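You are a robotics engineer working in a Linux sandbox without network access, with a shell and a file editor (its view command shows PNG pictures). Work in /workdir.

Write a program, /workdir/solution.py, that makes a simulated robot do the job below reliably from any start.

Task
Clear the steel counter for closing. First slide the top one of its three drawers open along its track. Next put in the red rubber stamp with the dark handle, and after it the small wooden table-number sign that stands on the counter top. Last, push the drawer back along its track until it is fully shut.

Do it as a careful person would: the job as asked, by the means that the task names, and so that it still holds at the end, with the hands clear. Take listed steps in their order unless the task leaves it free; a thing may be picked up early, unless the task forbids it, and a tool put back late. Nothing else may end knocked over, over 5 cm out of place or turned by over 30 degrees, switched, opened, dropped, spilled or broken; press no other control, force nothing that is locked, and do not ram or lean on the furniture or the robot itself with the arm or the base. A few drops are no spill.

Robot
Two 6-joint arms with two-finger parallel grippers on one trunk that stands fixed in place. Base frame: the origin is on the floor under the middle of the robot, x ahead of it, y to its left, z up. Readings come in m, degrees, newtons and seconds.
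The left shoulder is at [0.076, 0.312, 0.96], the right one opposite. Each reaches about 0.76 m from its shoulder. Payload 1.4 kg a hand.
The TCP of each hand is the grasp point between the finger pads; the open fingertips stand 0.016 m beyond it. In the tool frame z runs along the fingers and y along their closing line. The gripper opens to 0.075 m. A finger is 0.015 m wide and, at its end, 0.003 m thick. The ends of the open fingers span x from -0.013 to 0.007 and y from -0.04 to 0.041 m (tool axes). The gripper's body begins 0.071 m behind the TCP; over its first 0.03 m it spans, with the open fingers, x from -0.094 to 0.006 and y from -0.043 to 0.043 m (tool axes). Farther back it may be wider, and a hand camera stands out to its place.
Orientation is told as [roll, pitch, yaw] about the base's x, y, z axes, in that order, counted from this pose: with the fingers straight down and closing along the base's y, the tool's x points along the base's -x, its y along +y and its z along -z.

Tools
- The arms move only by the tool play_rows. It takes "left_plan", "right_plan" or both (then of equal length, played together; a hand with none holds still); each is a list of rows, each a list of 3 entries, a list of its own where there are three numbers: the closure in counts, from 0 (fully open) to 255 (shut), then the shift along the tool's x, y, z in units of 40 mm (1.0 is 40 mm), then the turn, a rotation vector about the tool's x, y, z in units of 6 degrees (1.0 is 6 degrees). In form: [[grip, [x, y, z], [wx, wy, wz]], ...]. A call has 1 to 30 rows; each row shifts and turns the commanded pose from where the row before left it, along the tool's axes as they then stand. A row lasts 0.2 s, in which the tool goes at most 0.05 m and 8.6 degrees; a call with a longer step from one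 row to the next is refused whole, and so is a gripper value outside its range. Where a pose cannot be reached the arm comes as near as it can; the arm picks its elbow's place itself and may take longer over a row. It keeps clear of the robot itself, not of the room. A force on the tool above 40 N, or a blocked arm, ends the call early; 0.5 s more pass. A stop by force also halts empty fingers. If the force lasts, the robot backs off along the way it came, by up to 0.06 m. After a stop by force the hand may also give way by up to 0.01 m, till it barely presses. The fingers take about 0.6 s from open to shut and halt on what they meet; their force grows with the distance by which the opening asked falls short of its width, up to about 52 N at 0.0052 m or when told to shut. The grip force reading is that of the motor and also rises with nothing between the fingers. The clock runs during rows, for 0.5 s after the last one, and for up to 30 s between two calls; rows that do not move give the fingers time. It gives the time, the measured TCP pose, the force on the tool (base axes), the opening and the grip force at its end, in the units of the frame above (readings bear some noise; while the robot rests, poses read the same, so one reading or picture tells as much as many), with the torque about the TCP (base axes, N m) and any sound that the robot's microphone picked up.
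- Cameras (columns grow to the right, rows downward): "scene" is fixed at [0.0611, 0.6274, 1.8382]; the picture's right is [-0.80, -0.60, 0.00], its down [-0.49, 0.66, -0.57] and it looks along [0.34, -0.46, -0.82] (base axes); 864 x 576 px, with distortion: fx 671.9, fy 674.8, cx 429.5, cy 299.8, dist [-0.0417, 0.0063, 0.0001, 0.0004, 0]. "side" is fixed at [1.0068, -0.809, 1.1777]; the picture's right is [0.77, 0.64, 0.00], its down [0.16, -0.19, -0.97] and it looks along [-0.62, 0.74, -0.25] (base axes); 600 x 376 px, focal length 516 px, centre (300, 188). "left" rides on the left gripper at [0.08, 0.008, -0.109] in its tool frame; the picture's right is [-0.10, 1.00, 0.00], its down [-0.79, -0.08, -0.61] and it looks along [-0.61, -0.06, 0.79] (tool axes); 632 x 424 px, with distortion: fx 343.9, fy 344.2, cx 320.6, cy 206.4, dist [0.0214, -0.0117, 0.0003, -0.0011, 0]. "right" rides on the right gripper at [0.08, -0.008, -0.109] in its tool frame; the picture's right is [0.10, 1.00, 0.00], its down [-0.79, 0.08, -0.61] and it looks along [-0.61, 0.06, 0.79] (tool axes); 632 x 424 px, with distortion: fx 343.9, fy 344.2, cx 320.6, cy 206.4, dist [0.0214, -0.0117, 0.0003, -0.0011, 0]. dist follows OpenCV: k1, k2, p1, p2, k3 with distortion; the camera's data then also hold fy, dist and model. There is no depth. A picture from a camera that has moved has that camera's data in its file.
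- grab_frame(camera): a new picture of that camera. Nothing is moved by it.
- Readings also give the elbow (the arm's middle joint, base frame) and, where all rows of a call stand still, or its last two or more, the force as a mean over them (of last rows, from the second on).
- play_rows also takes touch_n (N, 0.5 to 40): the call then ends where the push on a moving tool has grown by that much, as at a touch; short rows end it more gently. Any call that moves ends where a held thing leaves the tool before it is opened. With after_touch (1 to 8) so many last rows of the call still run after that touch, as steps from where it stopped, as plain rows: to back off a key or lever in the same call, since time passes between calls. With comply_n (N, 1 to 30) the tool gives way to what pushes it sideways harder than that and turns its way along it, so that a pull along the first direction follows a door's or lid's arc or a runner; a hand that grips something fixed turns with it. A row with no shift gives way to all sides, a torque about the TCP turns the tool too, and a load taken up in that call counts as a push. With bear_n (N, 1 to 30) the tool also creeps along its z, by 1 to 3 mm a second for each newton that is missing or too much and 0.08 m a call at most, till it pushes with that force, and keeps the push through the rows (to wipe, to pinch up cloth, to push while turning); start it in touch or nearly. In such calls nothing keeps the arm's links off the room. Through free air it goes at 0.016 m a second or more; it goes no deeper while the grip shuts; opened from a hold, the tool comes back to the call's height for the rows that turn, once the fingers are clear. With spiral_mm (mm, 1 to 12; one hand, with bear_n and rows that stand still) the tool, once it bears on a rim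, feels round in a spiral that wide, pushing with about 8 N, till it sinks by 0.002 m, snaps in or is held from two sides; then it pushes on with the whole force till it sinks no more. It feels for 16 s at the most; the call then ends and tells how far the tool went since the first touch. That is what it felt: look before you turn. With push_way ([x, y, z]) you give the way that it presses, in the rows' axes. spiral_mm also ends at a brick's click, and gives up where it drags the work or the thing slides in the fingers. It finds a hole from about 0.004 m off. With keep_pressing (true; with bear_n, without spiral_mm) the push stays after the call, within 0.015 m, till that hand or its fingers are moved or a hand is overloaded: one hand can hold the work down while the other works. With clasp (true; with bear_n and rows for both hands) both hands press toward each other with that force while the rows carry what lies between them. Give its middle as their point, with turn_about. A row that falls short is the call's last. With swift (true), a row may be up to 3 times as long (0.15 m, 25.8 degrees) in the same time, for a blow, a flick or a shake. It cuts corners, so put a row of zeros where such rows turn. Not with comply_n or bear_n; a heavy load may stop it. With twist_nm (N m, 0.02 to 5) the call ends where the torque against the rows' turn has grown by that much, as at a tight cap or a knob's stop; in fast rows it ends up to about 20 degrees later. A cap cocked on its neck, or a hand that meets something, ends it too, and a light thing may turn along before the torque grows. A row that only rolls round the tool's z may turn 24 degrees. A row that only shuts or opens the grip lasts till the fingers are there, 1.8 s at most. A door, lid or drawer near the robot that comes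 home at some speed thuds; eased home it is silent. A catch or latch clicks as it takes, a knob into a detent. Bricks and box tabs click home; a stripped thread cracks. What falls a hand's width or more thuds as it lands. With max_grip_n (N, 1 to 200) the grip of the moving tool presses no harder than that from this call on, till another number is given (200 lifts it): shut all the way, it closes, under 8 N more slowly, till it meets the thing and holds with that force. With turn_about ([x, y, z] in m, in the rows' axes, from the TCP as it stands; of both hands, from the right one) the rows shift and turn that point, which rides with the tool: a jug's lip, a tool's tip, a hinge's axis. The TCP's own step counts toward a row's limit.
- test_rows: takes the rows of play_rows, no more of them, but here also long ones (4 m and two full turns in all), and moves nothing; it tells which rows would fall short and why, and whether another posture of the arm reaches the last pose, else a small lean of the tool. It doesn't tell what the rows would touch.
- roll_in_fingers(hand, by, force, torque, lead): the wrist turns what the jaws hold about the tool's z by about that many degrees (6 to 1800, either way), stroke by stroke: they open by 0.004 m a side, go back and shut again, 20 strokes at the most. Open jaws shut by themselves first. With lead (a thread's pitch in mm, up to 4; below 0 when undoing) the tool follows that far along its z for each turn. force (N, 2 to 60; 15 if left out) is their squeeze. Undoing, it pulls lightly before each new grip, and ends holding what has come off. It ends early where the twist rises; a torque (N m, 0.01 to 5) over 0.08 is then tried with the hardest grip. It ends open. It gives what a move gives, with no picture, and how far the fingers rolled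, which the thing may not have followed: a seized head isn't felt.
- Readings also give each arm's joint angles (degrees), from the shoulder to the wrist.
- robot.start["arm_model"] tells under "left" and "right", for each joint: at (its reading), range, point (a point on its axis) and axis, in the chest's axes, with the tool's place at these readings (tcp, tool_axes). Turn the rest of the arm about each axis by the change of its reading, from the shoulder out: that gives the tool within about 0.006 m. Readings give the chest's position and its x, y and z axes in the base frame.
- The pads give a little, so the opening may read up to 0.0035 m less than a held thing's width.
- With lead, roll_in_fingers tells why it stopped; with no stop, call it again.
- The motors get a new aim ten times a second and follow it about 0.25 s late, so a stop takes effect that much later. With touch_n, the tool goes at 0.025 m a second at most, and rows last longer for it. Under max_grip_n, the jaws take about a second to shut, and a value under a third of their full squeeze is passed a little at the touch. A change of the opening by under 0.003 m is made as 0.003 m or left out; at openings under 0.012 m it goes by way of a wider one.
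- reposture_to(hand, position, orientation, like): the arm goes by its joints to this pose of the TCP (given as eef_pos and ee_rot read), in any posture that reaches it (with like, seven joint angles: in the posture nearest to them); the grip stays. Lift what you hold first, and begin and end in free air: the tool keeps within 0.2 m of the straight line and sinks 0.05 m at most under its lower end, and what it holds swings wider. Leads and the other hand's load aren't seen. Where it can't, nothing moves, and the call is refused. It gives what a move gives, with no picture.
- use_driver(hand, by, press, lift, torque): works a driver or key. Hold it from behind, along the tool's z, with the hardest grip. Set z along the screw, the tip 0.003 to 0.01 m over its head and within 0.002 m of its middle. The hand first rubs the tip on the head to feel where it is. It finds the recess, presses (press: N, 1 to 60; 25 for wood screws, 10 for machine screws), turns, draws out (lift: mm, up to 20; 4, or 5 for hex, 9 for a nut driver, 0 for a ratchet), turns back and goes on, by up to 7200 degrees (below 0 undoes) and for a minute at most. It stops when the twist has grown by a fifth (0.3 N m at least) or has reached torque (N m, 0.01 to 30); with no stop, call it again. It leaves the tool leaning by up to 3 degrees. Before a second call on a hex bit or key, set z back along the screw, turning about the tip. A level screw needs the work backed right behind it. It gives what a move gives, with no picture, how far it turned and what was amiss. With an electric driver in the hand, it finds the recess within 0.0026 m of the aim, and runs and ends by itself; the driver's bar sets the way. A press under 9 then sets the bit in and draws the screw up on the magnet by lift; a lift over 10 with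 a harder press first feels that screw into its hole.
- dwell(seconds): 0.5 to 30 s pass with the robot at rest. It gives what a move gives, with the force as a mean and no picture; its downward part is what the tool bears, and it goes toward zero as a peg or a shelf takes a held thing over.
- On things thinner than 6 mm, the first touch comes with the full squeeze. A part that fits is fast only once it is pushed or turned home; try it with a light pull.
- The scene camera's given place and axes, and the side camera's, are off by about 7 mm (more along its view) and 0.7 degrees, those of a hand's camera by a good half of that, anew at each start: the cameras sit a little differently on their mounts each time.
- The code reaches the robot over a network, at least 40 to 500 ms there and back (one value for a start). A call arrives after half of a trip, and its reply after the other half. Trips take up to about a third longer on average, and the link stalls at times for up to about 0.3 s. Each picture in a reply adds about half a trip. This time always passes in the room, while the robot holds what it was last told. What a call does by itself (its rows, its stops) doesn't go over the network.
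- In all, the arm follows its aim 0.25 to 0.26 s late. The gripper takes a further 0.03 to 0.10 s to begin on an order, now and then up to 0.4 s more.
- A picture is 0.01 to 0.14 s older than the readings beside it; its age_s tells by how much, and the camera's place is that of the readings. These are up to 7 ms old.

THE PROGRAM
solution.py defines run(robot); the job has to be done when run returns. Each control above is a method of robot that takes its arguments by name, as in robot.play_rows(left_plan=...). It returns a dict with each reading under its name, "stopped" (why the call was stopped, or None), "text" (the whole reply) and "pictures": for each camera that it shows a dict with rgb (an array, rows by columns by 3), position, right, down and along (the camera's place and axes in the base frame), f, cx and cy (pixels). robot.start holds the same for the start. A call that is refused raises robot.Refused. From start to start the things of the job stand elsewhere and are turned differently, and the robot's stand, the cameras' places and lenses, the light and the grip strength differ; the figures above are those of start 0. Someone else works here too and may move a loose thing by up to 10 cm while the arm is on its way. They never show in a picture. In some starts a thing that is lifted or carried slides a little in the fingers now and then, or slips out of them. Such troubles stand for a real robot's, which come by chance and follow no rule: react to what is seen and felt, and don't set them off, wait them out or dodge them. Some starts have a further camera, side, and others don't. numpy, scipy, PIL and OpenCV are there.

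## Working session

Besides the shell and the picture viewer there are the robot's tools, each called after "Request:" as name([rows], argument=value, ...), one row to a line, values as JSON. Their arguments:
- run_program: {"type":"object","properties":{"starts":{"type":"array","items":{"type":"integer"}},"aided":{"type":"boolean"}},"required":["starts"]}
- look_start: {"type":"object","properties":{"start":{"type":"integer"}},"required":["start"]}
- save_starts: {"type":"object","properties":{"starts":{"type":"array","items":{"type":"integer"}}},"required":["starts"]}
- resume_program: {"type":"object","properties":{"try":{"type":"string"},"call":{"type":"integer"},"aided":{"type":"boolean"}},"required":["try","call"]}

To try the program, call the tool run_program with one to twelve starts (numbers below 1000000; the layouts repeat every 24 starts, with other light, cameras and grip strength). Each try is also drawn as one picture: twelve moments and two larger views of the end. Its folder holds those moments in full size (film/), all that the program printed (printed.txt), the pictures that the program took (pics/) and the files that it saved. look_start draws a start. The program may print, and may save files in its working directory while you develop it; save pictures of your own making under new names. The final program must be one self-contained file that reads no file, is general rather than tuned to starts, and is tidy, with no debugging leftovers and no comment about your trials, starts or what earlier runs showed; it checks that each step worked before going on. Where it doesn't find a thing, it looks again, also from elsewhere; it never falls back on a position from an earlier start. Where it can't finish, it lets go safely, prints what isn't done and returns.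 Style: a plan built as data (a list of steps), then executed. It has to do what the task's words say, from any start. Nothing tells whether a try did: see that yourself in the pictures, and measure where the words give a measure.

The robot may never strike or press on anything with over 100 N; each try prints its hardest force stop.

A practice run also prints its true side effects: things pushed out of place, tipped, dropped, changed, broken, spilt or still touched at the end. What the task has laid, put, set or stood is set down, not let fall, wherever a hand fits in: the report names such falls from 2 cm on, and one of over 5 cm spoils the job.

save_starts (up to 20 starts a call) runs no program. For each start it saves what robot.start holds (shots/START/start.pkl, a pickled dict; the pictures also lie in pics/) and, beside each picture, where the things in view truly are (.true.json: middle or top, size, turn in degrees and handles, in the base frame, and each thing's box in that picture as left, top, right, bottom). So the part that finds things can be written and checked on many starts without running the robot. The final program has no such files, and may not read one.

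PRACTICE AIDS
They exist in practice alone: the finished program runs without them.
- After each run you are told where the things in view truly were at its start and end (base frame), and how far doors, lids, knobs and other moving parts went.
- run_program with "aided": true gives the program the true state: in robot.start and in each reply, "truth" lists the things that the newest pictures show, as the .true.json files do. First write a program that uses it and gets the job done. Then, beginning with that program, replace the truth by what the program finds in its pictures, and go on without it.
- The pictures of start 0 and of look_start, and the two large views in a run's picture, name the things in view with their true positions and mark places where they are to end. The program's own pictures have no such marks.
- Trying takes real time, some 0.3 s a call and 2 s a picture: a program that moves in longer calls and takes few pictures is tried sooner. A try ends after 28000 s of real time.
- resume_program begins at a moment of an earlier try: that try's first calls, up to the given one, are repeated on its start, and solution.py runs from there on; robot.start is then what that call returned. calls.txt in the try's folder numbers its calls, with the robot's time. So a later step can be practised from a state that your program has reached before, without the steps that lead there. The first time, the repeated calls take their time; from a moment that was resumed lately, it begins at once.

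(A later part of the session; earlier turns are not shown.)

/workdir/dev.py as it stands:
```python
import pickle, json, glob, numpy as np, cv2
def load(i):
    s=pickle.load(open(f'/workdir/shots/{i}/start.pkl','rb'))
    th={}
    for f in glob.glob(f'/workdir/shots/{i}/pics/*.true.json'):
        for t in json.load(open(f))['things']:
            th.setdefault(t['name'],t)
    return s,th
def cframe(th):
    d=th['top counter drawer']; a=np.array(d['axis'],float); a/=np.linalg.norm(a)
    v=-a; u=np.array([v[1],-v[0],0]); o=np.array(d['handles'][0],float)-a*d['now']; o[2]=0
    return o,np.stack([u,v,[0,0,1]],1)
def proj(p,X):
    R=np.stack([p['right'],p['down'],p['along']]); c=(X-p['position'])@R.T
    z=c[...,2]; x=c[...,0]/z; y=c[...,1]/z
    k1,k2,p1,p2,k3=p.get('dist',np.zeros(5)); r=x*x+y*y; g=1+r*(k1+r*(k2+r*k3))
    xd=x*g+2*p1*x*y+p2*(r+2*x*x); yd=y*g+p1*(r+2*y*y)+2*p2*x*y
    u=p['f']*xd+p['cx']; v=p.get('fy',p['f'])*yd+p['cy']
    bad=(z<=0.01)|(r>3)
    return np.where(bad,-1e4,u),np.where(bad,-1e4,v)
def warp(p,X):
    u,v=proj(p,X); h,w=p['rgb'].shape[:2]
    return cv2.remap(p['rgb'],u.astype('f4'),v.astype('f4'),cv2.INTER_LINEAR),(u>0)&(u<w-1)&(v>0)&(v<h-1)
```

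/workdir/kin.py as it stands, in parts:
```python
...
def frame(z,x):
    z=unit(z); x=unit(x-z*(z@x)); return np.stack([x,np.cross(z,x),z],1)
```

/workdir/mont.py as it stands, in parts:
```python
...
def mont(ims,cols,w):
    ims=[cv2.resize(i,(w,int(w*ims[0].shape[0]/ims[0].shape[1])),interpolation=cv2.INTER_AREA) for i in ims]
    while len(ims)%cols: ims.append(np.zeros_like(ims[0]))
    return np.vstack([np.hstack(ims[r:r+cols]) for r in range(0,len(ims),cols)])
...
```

View /workdir/runs/003_start1/film.png

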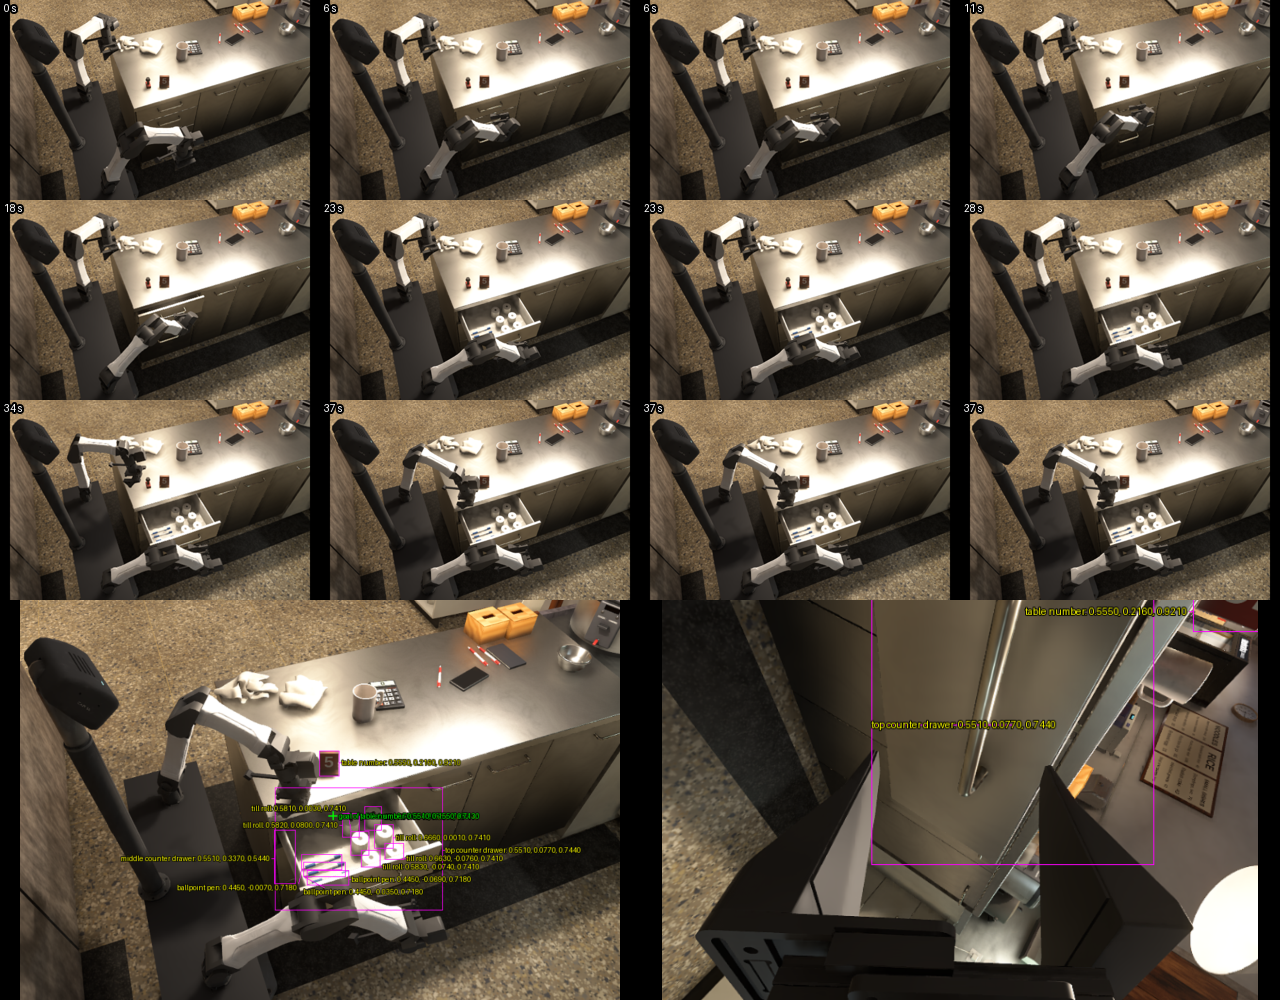

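```bash
cd /workdir; cat > v1.py <<'E'
from dev import *; from mont import mont
L=pickle.load(open('runs/003_start1/log.pkl','rb'))
for t in L[-1][2]['truth']:
    if 'cloth' not in t['name']: print(t)
print(L[32][2]['text'][:400]); print(L[32][2]['stopped'])
ims=[p['rgb'][:,:,::-1].copy() for n,k,o in L[1:] for c,p in o.get('pictures',{}).items() if c in('left','right')]
cv2.imwrite('view/a.png',mont(ims,3,632)[:424*5])
print(len(ims))
E
python3 v1.py; cat runs/003_start1/pics/018_right.json
```

```text
{'name': 'top counter drawer', 'centre': [0.551, 0.077, 0.744], 'handles': [[0.551, -0.183, 0.795]], 'moves': 'slides', 'axis': [0.0, -1.0, 0.0], 'now': 0.2659, 'shut_open': [0.0, 0.46]}
{'name': 'paid stamp', 'centre': [0.455, 0.244, 0.916], 'size': [0.048, 0.03, 0.072], 'yaw': -100.0, 'tilt': 0, 'foot_top_z': [0.88, 0.952]}
{'name': 'inside of the top counter drawer', 'top': [0.551, 0.155, 0.713], 'size': [0.38, 0.551], 'yaw': -180.0}
{'name': 'table number', 'centre': [0.555, 0.216, 0.921], 'size': [0.064, 0.05, 0.083], 'yaw': 160.0, 'tilt': 0, 'foot_top_z': [0.88, 0.963]}
{'name': 'ballpoint pen', 'centre': [0.447, -0.1, 0.718], 'size': [0.14, 0.013, 0.01], 'yaw': 1.0, 'tilt': 0, 'foot_top_z': [0.713, 0.723]}
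{'name': 'till roll', 'centre': [0.583, -0.074, 0.741], 'size': [0.054, 0.054, 0.057], 'yaw': -3.0, 'tilt': 0, 'foot_top_z': [0.713, 0.77]}
{'name': 'ballpoint pen', 'centre': [0.445, -0.069, 0.718], 'size': [0.14, 0.013, 0.01], 'yaw': -2.0, 'tilt': 0, 'foot_top_z': [0.713, 0.723]}
{'name': 'ballpoint pen', 'centre': [0.445, -0.007, 0.718], 'size': [0.14, 0.013, 0.01], 'yaw': 2.0, 'tilt': 0, 'foot_top_z': [0.713, 0.723]}
{'name': 'till roll', 'centre': [0.663, -0.076, 0.741], 'size': [0.054, 0.054, 0.057], 'yaw': 9.0, 'tilt': 0, 'foot_top_z': [0.713, 0.77]}
{'name': 'ballpoint pen', 'centre': [0.445, -0.035, 0.718], 'size': [0.14, 0.013, 0.01], 'yaw': 0.0, 'tilt': 0, 'foot_top_z': [0.713, 0.723]}
{'name': 'till roll', 'centre': [0.582, 0.08, 0.741], 'size': [0.054, 0.054, 0.057], 'yaw': 13.0, 'tilt': 0, 'foot_top_z': [0.713, 0.77]}
{'name': 'till roll', 'centre': [0.581, 0.003, 0.741], 'size': [0.054, 0.054, 0.057], 'yaw': -10.0, 'tilt': 0, 'foot_top_z': [0.713, 0.77]}
{'name': 'till roll', 'centre': [0.666, 0.001, 0.741], 'size': [0.054, 0.054, 0.057], 'yaw': 4.0, 'tilt': 0, 'foot_top_z': [0.713, 0.77]}
{'name': 'till roll', 'centre': [0.664, 0.08, 0.741], 'size': [0.054, 0.054, 0.057], 'yaw': -6.0, 'tilt': 0, 'foot_top_z': [0.713, 0.77]}
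{'name': 'middle counter drawer', 'centre': [0.551, 0.337, 0.544], 'handles': [[0.551, 0.083, 0.635]], 'moves': 'slides', 'axis': [0.0, -1.0, 0.0], 'now': 0.0, 'shut_open': [0.0, 0.46]}
time: 28.2
left_eef_pos: [0.2411, 0.456, 1.0346]
left_ee_rot: [0.3, 0.1, 0.2]
left_ft_force: [0.0, 1.3, 0.6]
left_wrist_torque: [-0.01, -0.01, -0.02]
left_opening: 0.075
left_grasp_force: 0.0
left_joint angles: [-34.6, 1.4, 0.0, 90.8, 87.7, 90.3, -34.3]
left_elbow: [0.082, 0.3149, 1.2241]
left hand out of reach, approached as far as the arm can: row 1 (row 1: joint 4 at its end (1 is at the should
None
13
{"position": [0.4434, 0.0068, 0.8354], "right": [-0.1075, 0.5389, 0.8354], "down": [0.5656, -0.6579, 0.4972], "along": [0.8176, 0.526, -0.2341], "f": 343.9, "cx": 320.6, "cy": 206.4, "fy": 344.2, "dist": [0.0214, -0.0117, 0.0003, -0.0011, 0], "model": "radial", "age_s": 0.108}
```

View /workdir/view/a.png

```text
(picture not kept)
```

```bash
cd /workdir; cat > v2.py <<'E'
from dev import *
def g(im,gam=0.6): return (255*(im/255.)**gam).astype('u1')[:,:,::-1]
L=pickle.load(open('runs/003_start1/log.pkl','rb'))
a=L[26][2]['pictures']['side']['rgb'][130:376,200:560]
b=L[25][2]['pictures']['scene']['rgb'][230:476,300:660]
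c=load(0)[0]['pictures']['side']['rgb'][130:376,240:600]
d=load(14)[0]['pictures']['side']['rgb'][130:376,40:400]
z=lambda i:cv2.resize(g(i),None,fx=2.5,fy=2.5,interpolation=cv2.INTER_CUBIC)
cv2.imwrite('view/a.png',np.vstack([np.hstack([z(a),z(b)]),np.hstack([z(c),z(d)])]))
E
python3 v2.py
```

```text
(no output)
```

View /workdir/view/a.png

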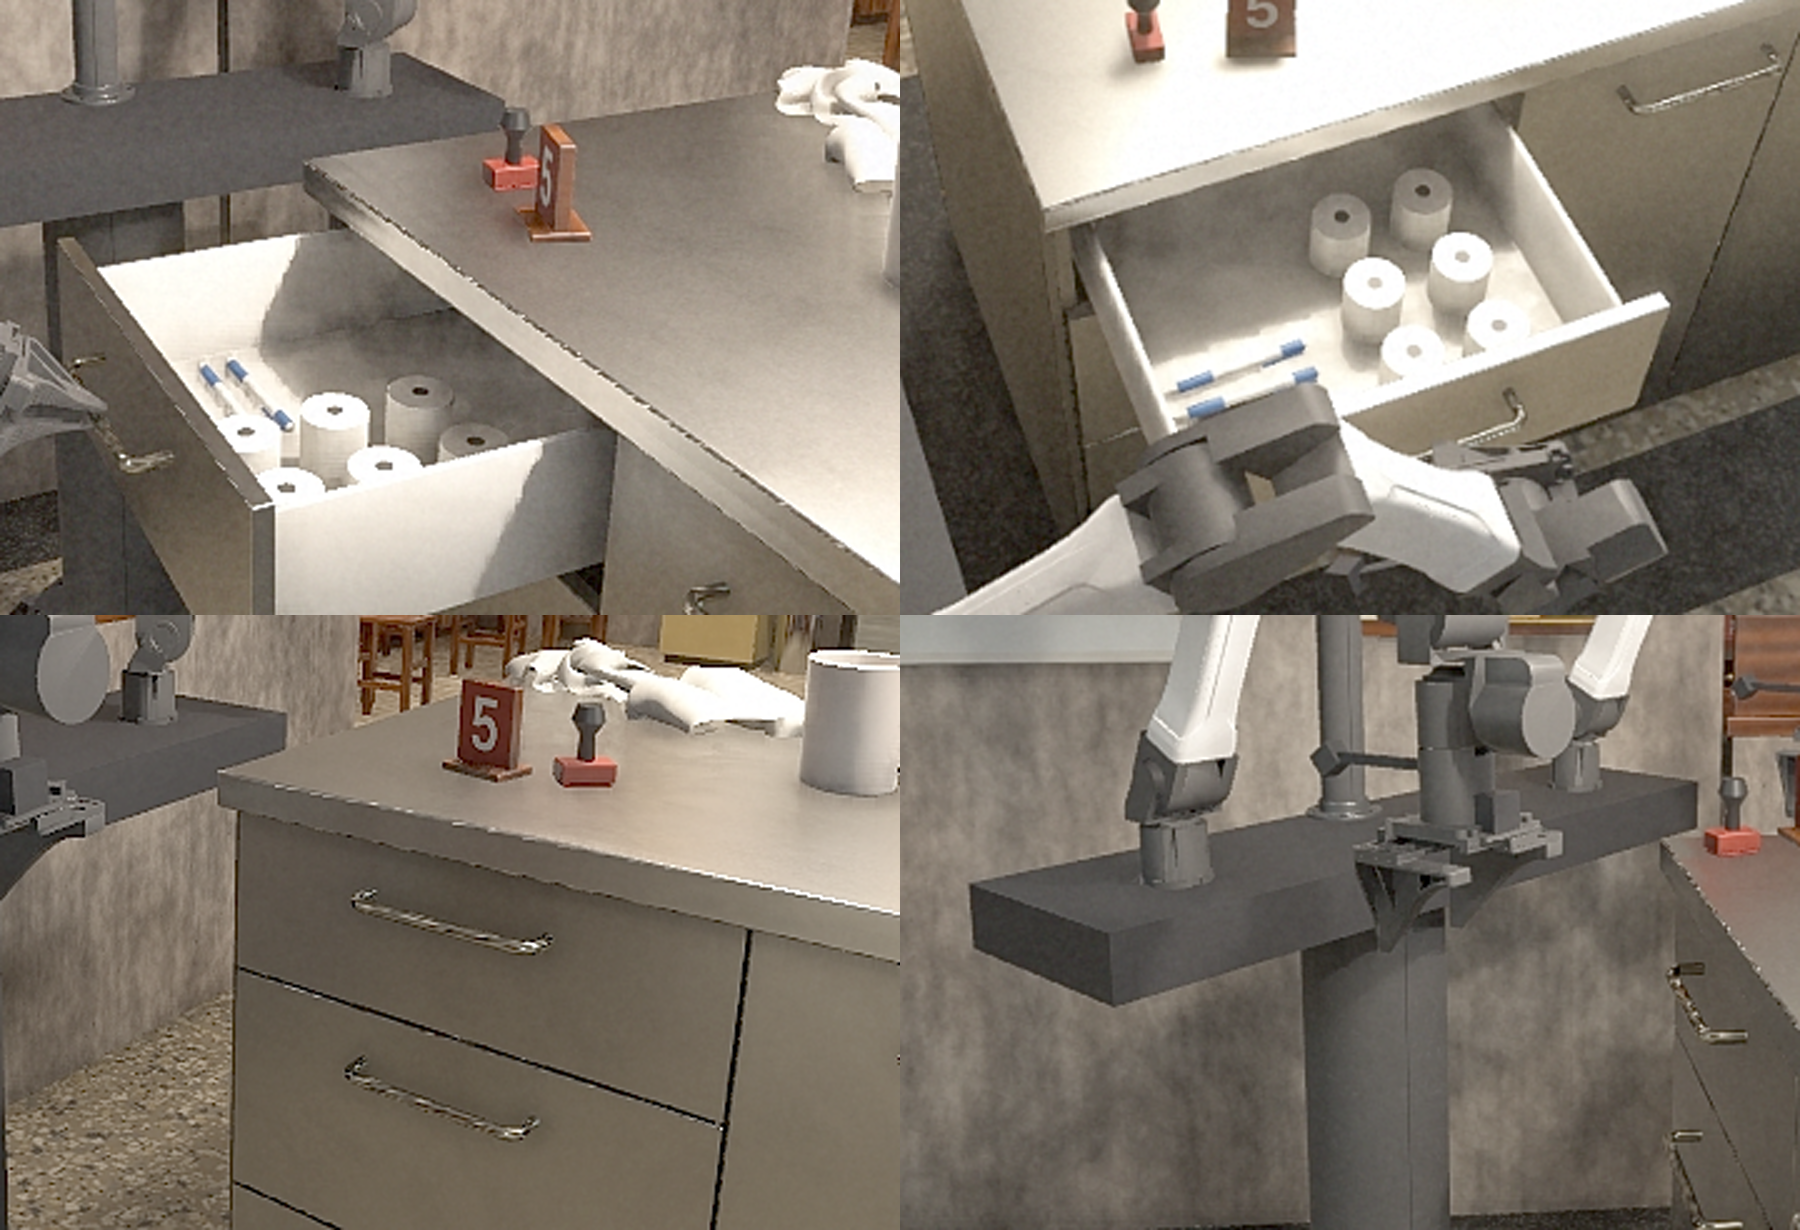

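```bash
cd /workdir; cat > v3.py <<'E'
from dev import *
import sys
def lines(P):
    ve,ue,zs,vf,g1,g2,zb,ug,ul,ug2=[P[k] for k in 've ue zs vf g1 g2 zb ug ul ug2'.split()]
    L=[((ue,ve,.88),(1.2,ve,.88)),((ue,ve,.88),(ue,P['vb'],.88)),((ue,P['vb'],.88),(1.2,P['vb'],.88)),((ue,ve,zs),(1.2,ve,zs)),
       ((ul,vf,g1),(ug,vf,g1)),((ul,vf,g2),(ug,vf,g2)),((ul,vf,zb),(1.2,vf,zb)),((ug,vf,zb),(ug,vf,.83)),((ul,vf,zb),(ul,vf,.83)),((ug2,vf,zb),(ug2,vf,.83))]
    for z in(.795,.635,P['h3']): L+=[((-.08,0,z),(.08,0,z)),((-.08,0,z),(-.08,vf,z)),((.08,0,z),(.08,vf,z))]
    return np.array(L)
P=dict(ve=.02,ue=-.235,zs=.85,vf=.037,g1=.688,g2=.455,zb=.1,ug=.223,ul=-.223,ug2=.6,vb=.70,h3=.40)
def draw(p,o,R,L,z=1,col=(0,255,0),im=None):
    if im is None: im=cv2.resize((255*(p['rgb']/255.)**.6).astype('u1')[:,:,::-1],None,fx=z,fy=z,interpolation=cv2.INTER_CUBIC)
    for a,b in L:
        X=(a+(b-a)*np.linspace(0,1,max(3,int(np.linalg.norm(b-a)/0.012)))[:,None])@R.T+o
        for u,v in zip(*proj(p,X)):
            if u>-1000: cv2.circle(im,(int((u+.5)*z),int((v+.5)*z)),1,col,-1)
    return im
if __name__=='__main__':
    ims=[]
    for i in (11,12,8,21):
        s,th=load(i); o,R=cframe(th); p=s['pictures']['scene']
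        zp=0.895
        pl=np.array([[-.1,-.47,zp],[.14,-.47,zp],[.14,.47,zp],[-.1,.47,zp]]); PL=np.array([(pl[k],pl[(k+1)%4]) for k in range(4)]); PL=np.r_[PL,PL-[0,0,.06]]
        im=draw(p,o,R,lines(P)); draw(p,np.zeros(3),np.eye(3),PL,im=im,col=(0,255,255)); ims.append(im)
    cv2.imwrite('view/a.png',np.vstack([np.hstack(ims[:2]),np.hstack(ims[2:])]))
E
python3 v3.py
```

```text
(no output)
```

View /workdir/view/a.png

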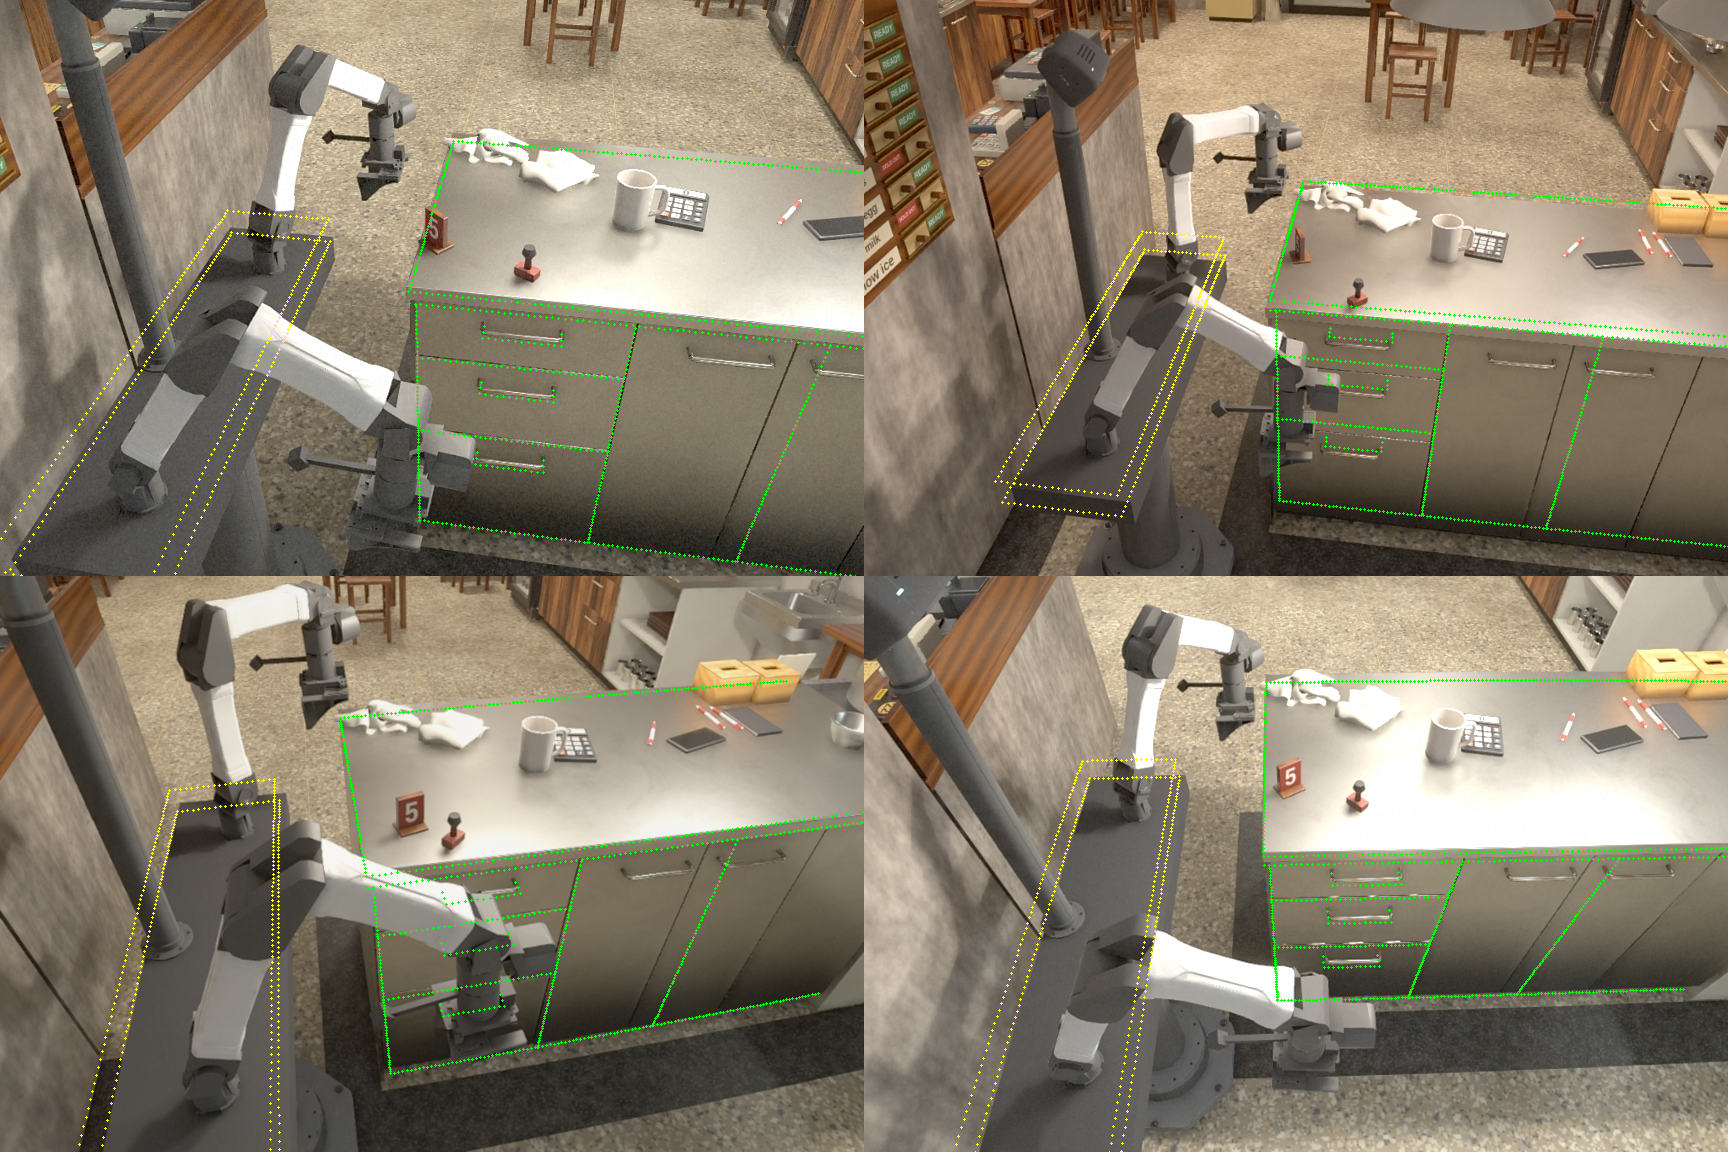

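```bash
cd /workdir; cat > geo2.py <<'E'
from dev import *
res=0.001
def grid(im,xs,ys,step=0.05):
    for k,x in enumerate(xs):
        if abs(x/step-round(x/step))<1e-3:
            cv2.line(im,(k,0),(k,8),(0,255,255),1); cv2.putText(im,f'{x:.2f}',(k-14,20),0,0.33,(0,255,255),1)
    for k,y in enumerate(ys):
        if abs(y/step-round(y/step))<1e-3:
            cv2.line(im,(0,k),(8,k),(0,255,255),1); cv2.putText(im,f'{y:.2f}',(10,k+4),0,0.33,(0,255,255),1)
    return im
S=[load(i) for i in range(40)]
def med(P,cams,cond=lambda p:True):
    st=[]
    for s,th in S:
        for cam in cams:
            p=s['pictures'][cam]
            if not cond(p): continue
            im,ok=warp(p,P); im=im.astype('f4').mean(2); im[~ok]=np.nan; st.append(im)
    m=np.nan_to_num(np.nanmedian(np.stack(st),0)); return cv2.cvtColor(np.clip(m*2.5,0,255).astype('u1'),cv2.COLOR_GRAY2BGR)
ys=np.arange(-0.6,0.6,res); zs=np.arange(1.0,0.65,-res); Y,Z=np.meshgrid(ys,zs)
a=grid(med(np.stack([0*Y+.155,Y,Z],-1),['side'],lambda p:p['position'][0]>0.8),ys,zs)
xs=np.arange(-0.2,0.25,res); Y,X=np.meshgrid(ys,xs)
b=grid(med(np.stack([X,Y,0*Y+.85],-1),['scene']),ys,xs)
cv2.imwrite('view/a.png',np.vstack([a,b]))
E
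python3 geo2.py 2>/dev/null
```

```text
(no output)
```

View /workdir/view/a.png

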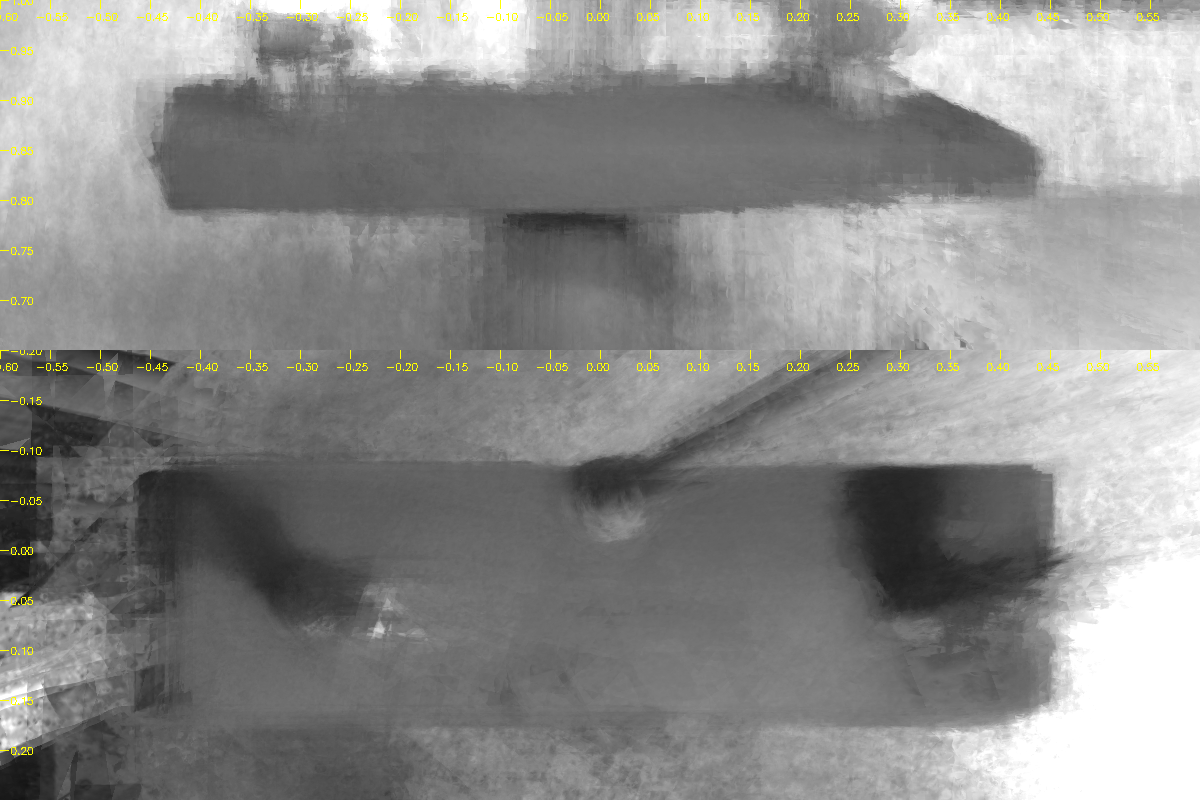

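```bash
mkdir -p /workdir/src; cd /workdir; cat > src/a_geom.py <<'E'
# ---------------------------------------------------------------- geometry

UP = np.array([0.0, 0.0, 1.0])
DOWN = np.diag([-1.0, 1.0, -1.0])  # tool axes at roll = pitch = yaw = 0
RNG = np.random.default_rng(0)


def norm(v):
    return np.linalg.norm(v, axis=-1)


def unit(v):
    v = np.asarray(v, float)
    return v / np.maximum(norm(v), 1e-12)[..., None]


def rotm(rotvec):
    return Rotation.from_rotvec(np.array(rotvec, float)).as_matrix()


def rotv(matrix):
    return Rotation.from_matrix(matrix).as_rotvec()


def rotz(angle):
    return rotm(np.multiply.outer(angle, UP))


def pose(R=np.eye(3), p=np.zeros(3)):
    """4x4 transforms from rotations and positions; either may be a stack."""
    R, p = np.asarray(R, float), np.asarray(p, float)
    T = np.zeros(np.broadcast_shapes(R.shape[:-2], p.shape[:-1]) + (4, 4))
    T[..., :3, :3], T[..., :3, 3], T[..., 3, 3] = R, p, 1.0
    return T


def inverse(T):
    Rt = np.swapaxes(T[..., :3, :3], -1, -2)
    return pose(Rt, -(Rt @ T[..., :3, 3:])[..., 0])


def apply(T, points):
    """Points (n, 3) under a transform or under a stack of transforms."""
    return np.asarray(points) @ np.swapaxes(T[..., :3, :3], -1, -2) + T[..., None, :3, 3]


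def place_of(T, point):
    return T[..., :3, :3] @ np.asarray(point, float) + T[..., :3, 3]


def shifted(T, shift):
    return pose(T[..., :3, :3], T[..., :3, 3] + shift)


def nudge(delta, pivot):
    """The rigid motion [shift, rotation vector] about a pivot."""
    R = rotm(delta[..., 3:6])
    return pose(R, pivot - R @ pivot + delta[..., :3])


def tool_axes(along, closing):
    """Tool axes with the fingers along one direction, closing along another."""
    z = unit(along)
    x = unit(np.cross(closing, z))
    return np.stack([x, np.cross(z, x), np.broadcast_to(z, x.shape)], -1)


def grid(*axes):
    return np.stack(np.meshgrid(*axes, indexing="ij"), -1).reshape(-1, len(axes))


def line_points(a, b, spacing):
    a, b = np.asarray(a, float), np.asarray(b, float)
    n = max(1, round(norm(b - a) / spacing))
    return a + (b - a) * ((np.arange(n) + 0.5) / n)[:, None]


def climb(score, seeds, step, rounds=12, keep=24, brood=16, shrink=0.85):
    """Maximises a score by mutating and crossing the best candidates."""
    pool = np.atleast_2d(seeds)
    value = np.concatenate([score(pool[k:k + 2000]) for k in range(0, len(pool), 2000)])
    for k in range(rounds + 1):
        order = np.argsort(-value)[:keep]
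        pool, value = pool[order], value[order]
        if k == rounds:
            return pool, value
        a, b, c = pool[RNG.integers(len(pool), size=(3, keep * brood))]
        noise = RNG.normal(size=a.shape) * RNG.random((len(a), 1))
        young = a + (b - c) * RNG.random((len(a), 1)) + noise * step * shrink ** k
        pool, value = np.vstack([pool, young]), np.r_[value, score(young)]
E
cat > src/b_view.py <<'E'
# ---------------------------------------------------------------- pictures

class View:
    """A picture with its camera, and how much each pixel looks like part of a line."""

    BINS = 16
    UNSEEN = 0.08

    def __init__(self, picture):
        self.rgb = np.asarray(picture["rgb"])
        self.height, self.width = self.rgb.shape[:2]
        axes = np.stack([picture["right"], picture["down"], picture["along"]], 1)
        self.pose = pose(rotm(rotv(axes)), picture["position"])
        self.focal = np.array([picture["f"], picture.get("fy", picture["f"])], float)
        self.centre = np.array([picture["cx"], picture["cy"]], float) - 0.5
        self.dist = np.asarray(picture.get("dist", np.zeros(5)), float)
        self.hidden = np.zeros((self.height, self.width), bool)
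        self.maps = {}

    @property
    def eye(self):
        return self.pose[:3, 3]

    def project(self, points):
        """Pixels and depths of points in the base frame."""
        c = (points - self.eye) @ self.pose[:3, :3]
        depth = c[..., 2]
        x, y = (np.clip(c[..., k] / np.maximum(depth, 1e-4), -1.6, 1.6) for k in (0, 1))
        k1, k2, p1, p2, k3 = self.dist
        r = x * x + y * y
        g = 1 + r * (k1 + r * (k2 + r * k3))
        bent = np.stack([x * g + 2 * p1 * x * y + p2 * (r + 2 * x * x),
                         y * g + p1 * (r + 2 * y * y) + 2 * p2 * x * y], -1)
        return bent * self.focal + self.centre, depth

    def rays(self, pixels):
        K = np.array([[self.focal[0], 0, self.centre[0]], [0, self.focal[1], self.centre[1]], [0, 0, 1]])
        flat = cv2.undistortPoints(np.array(pixels, float).reshape(-1, 1, 2), K, self.dist)[:, 0]
        return unit(np.c_[flat, np.ones(len(flat))]) @ self.pose[:3, :3].T

    def on_level(self, pixels, z):
        rays = self.rays(pixels)
        return self.eye + rays * ((z - self.eye[2]) / np.minimum(rays[:, 2], -1e-6))[:, None]

    def cells(self, pixels):
        """Rows and columns of pixels, and whether they can be seen."""
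        col, row = np.rint(pixels[..., 0]).astype(int), np.rint(pixels[..., 1]).astype(int)
        inside = (col >= 2) & (col < self.width - 2) & (row >= 2) & (row < self.height - 2)
        col, row = np.clip(col, 0, self.width - 1), np.clip(row, 0, self.height - 1)
        return row, col, inside & ~self.hidden[row, col]

    def outline(self, points):
        """The mask of the convex hull of some points."""
        mask = np.zeros((self.height, self.width), np.uint8)
        pixels, depth = self.project(points)
        if (depth > 0.01).sum() > 2:
            cv2.fillConvexPoly(mask, cv2.convexHull(np.rint(pixels[depth > 0.01]).astype(np.int32)), 1)
        return mask > 0

    def line_map(self, blur):
        if blur not in self.maps:
            self.maps[blur] = self.find_lines() if blur == 0 else np.stack(
                [cv2.GaussianBlur(m, (0, 0), blur) for m in self.line_map(0)]) * np.sqrt(1 + blur * blur / 4)
        return self.maps[blur]

    def find_lines(self):
        light = np.log(cv2.GaussianBlur(self.rgb.astype(np.float32).mean(2), (0, 0), 0.8) + 12)
        gx, gy = (cv2.Sobel(light, -1, *d, scale=1 / 8) for d in ((1, 0), (0, 1)))
        busy = cv2.GaussianBlur(np.hypot(gx, gy), (0, 0), 5)
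        rows, cols = np.mgrid[-12:13, -12:13]
        maps = []
        for angle in np.arange(self.BINS) * np.pi / self.BINS:
            c, s = float(np.cos(angle)), float(np.sin(angle))
            kernel = np.exp(-((cols * c + rows * s) / 5) ** 2 / 2 - ((rows * c - cols * s) / 0.7) ** 2 / 2)
            excess = np.abs(gy * c - gx * s) - np.abs(gx * c + gy * s)
            excess = np.maximum(cv2.filter2D(excess, -1, kernel / kernel.sum()), 0)
            maps.append(excess / (excess + 1.5 * busy + 0.012))
        maps = np.stack(maps)
        maps[:, self.hidden] = self.UNSEEN / 2
        return maps

    def lines_at(self, points, directions, blur):
        """The evidence of a line at each point, and whether the point is in view."""
        pixels, depth = self.project(points)
        run = self.project(points + 0.002 * directions)[0] - pixels
        bins = np.rint(np.arctan2(run[..., 1], run[..., 0]) * self.BINS / np.pi).astype(int) % self.BINS
        row, col, seen = self.cells(pixels)
        seen &= depth > 0.02
        return np.where(seen, self.line_map(blur)[bins, row, col], self.UNSEEN), seen
E
cat > src/head.py <<'E'
from dataclasses import dataclass

import cv2
import numpy as np
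from scipy.optimize import least_squares
from scipy.spatial.transform import Rotation
E
cat > t1.py <<'E'
exec(open('src/head.py').read()+open('src/a_geom.py').read()+open('src/b_view.py').read())
from dev import load,pickle
import time
L=pickle.load(open('runs/003_start1/log.pkl','rb'))
ps=[load(0)[0]['pictures']['scene'],load(14)[0]['pictures']['scene'],L[5][2]['pictures']['right'],L[11][2]['pictures']['right']]
ims=[]
for p in ps:
    t=time.time(); v=View(p); m=v.line_map(0); print(time.time()-t,m.dtype)
    h=np.dstack([m.argmax(0)*180//16,0*m[0]+160,np.clip(m.max(0)*450,0,255)]).astype('u1'); ims.append(cv2.resize(cv2.cvtColor(h,cv2.COLOR_HSV2BGR),(756,504)))
cv2.imwrite('view/a.png',np.vstack([np.hstack(ims[:2]),np.hstack(ims[2:])]))
E
python3 t1.py
```

```text
0.37790870666503906 float32
0.3291969299316406 float32
0.15817499160766602 float32
0.1624433994293213 float32
```

View /workdir/view/a.png

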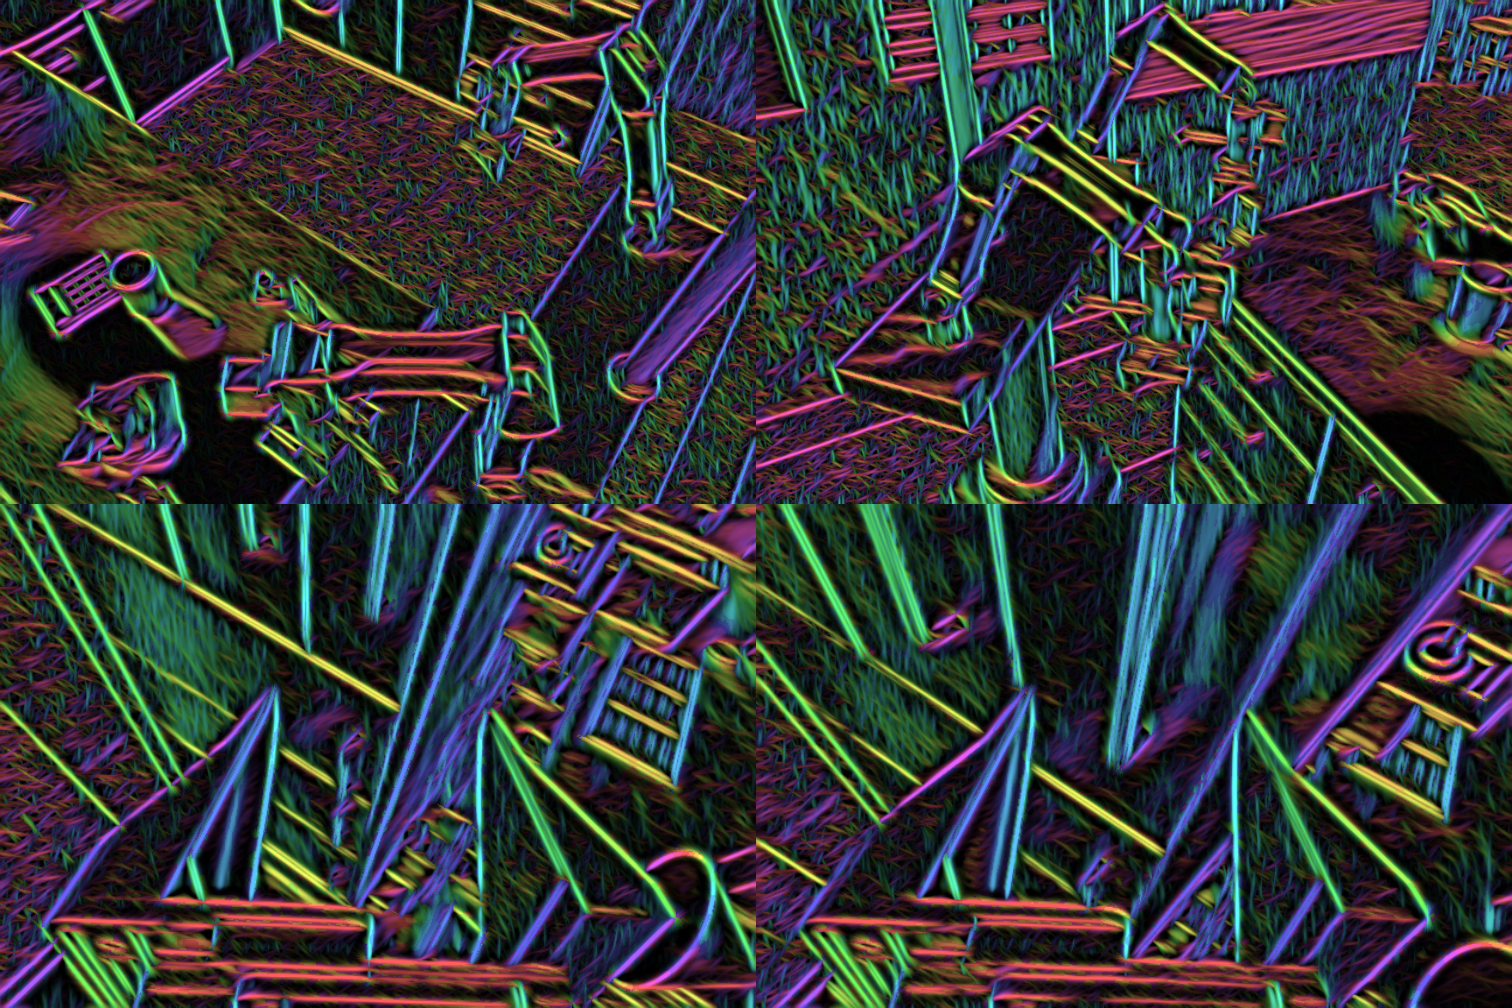

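```bash
cd /workdir; cat > v4.py <<'E'
from dev import *
L=pickle.load(open('runs/003_start1/log.pkl','rb'))
def g(im): 
    im=(255*np.clip(im/200.,0,1)**.45).astype('u1')[130:424,:,::-1]; im=cv2.resize(im,None,fx=2,fy=2,interpolation=cv2.INTER_CUBIC)
    for x in range(0,632,50): cv2.putText(im,str(x),(2*x,12),0,.4,(0,255,255),1); cv2.line(im,(2*x,0),(2*x,6),(0,255,255))
    return im
for k,(n,a,o) in enumerate(L):
    if o.get('pictures'): print(k,list(o['pictures']),o['right_opening'],end='; ')
cv2.imwrite('view/a.png',np.vstack([g(L[7][2]['pictures']['right']['rgb']),g(L[27][2]['pictures']['right']['rgb']),g(L[35][2]['pictures']['left']['rgb'])]))
E
python3 v4.py
```

```text
0 ['scene', 'right', 'left', 'side'] 0.075; Traceback (most recent call last):
  File "/workdir/v4.py", line 8, in <module>
    if o.get('pictures'): print(k,list(o['pictures']),o['right_opening'],end='; ')
                                                      ~^^^^^^^^^^^^^^^^^
KeyError: 'right_opening'
```

View /workdir/view/a.png

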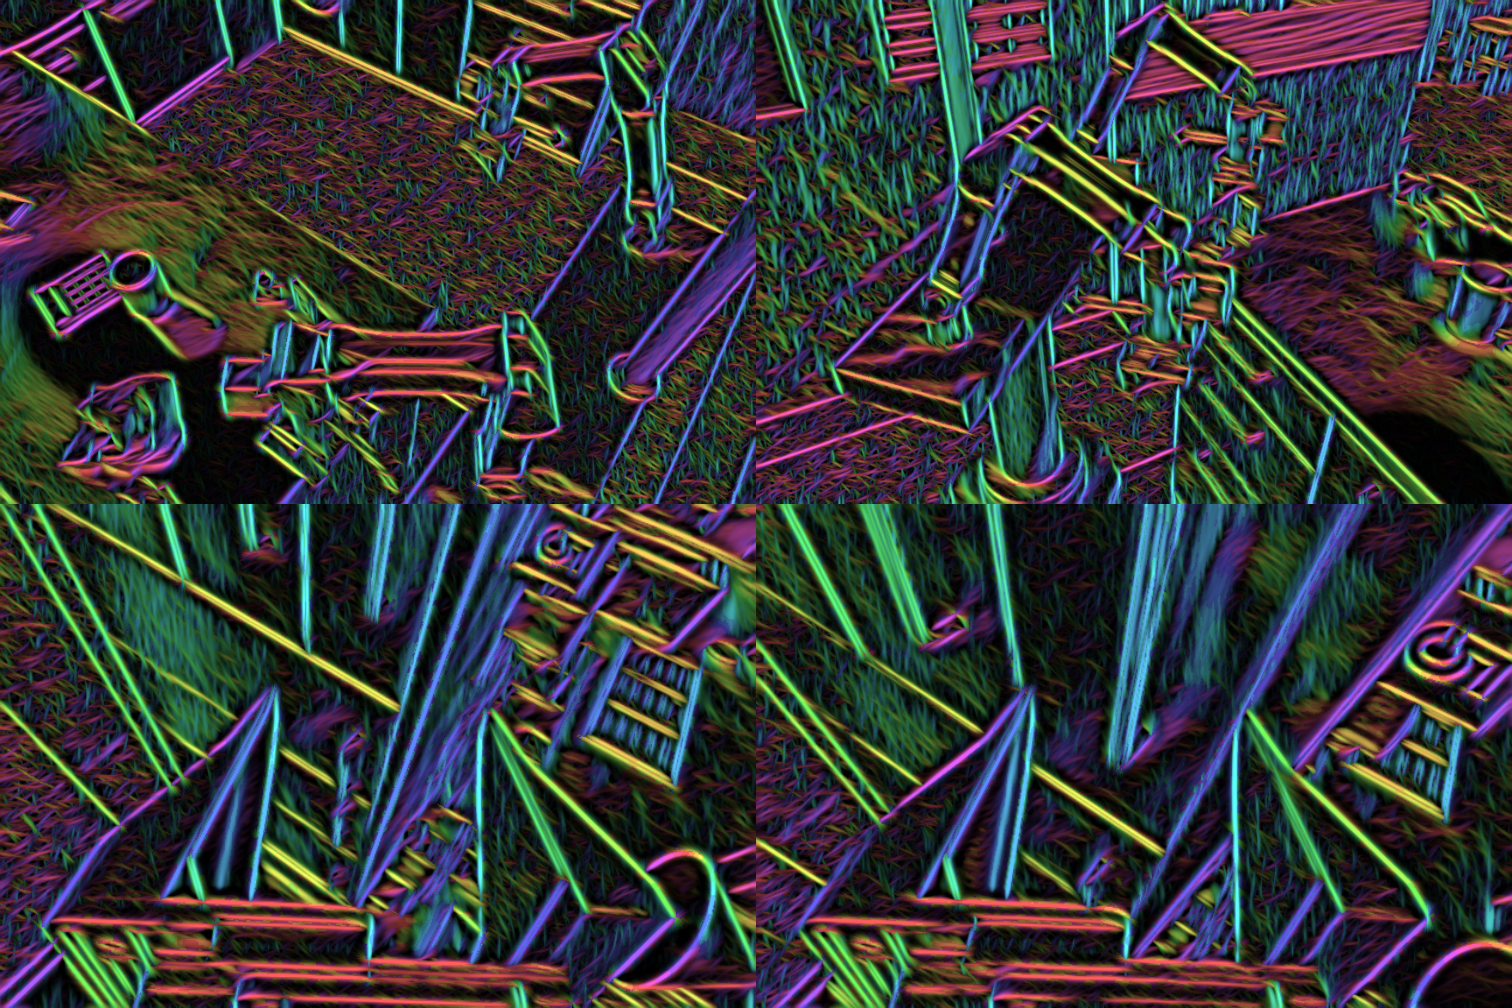

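```bash
cd /workdir; sed -i "s/,o\['right_opening'\]//" v4.py; python3 v4.py; python3 -c "
import pickle
L=pickle.load(open('runs/003_start1/log.pkl','rb')); print(L[7][2].keys(), L[7][2]['text'][:300]); print([l for l in L[32][2]['text'].split('\n') if 'reach' in l])"
```

```text
0 ['scene', 'right', 'left', 'side']; 5 ['right']; 7 ['right']; 9 ['right']; 11 ['right']; 16 ['right']; 17 ['side']; 20 ['right']; 25 ['scene']; 26 ['side']; 27 ['right']; 31 ['right']; 33 ['left']; 35 ['left']; 37 ['left']; 39 ['left']; 41 ['left']; 42 ['scene']; 43 ['side']; dict_keys(['stopped', 'text', 'taken', 'truth', 'pictures']) taken
['left hand out of reach, approached as far as the arm can: row 1 (row 1: joint 4 at its end (1 is at the shoulder); short by 0.02 m and 0.0 degrees)']
```

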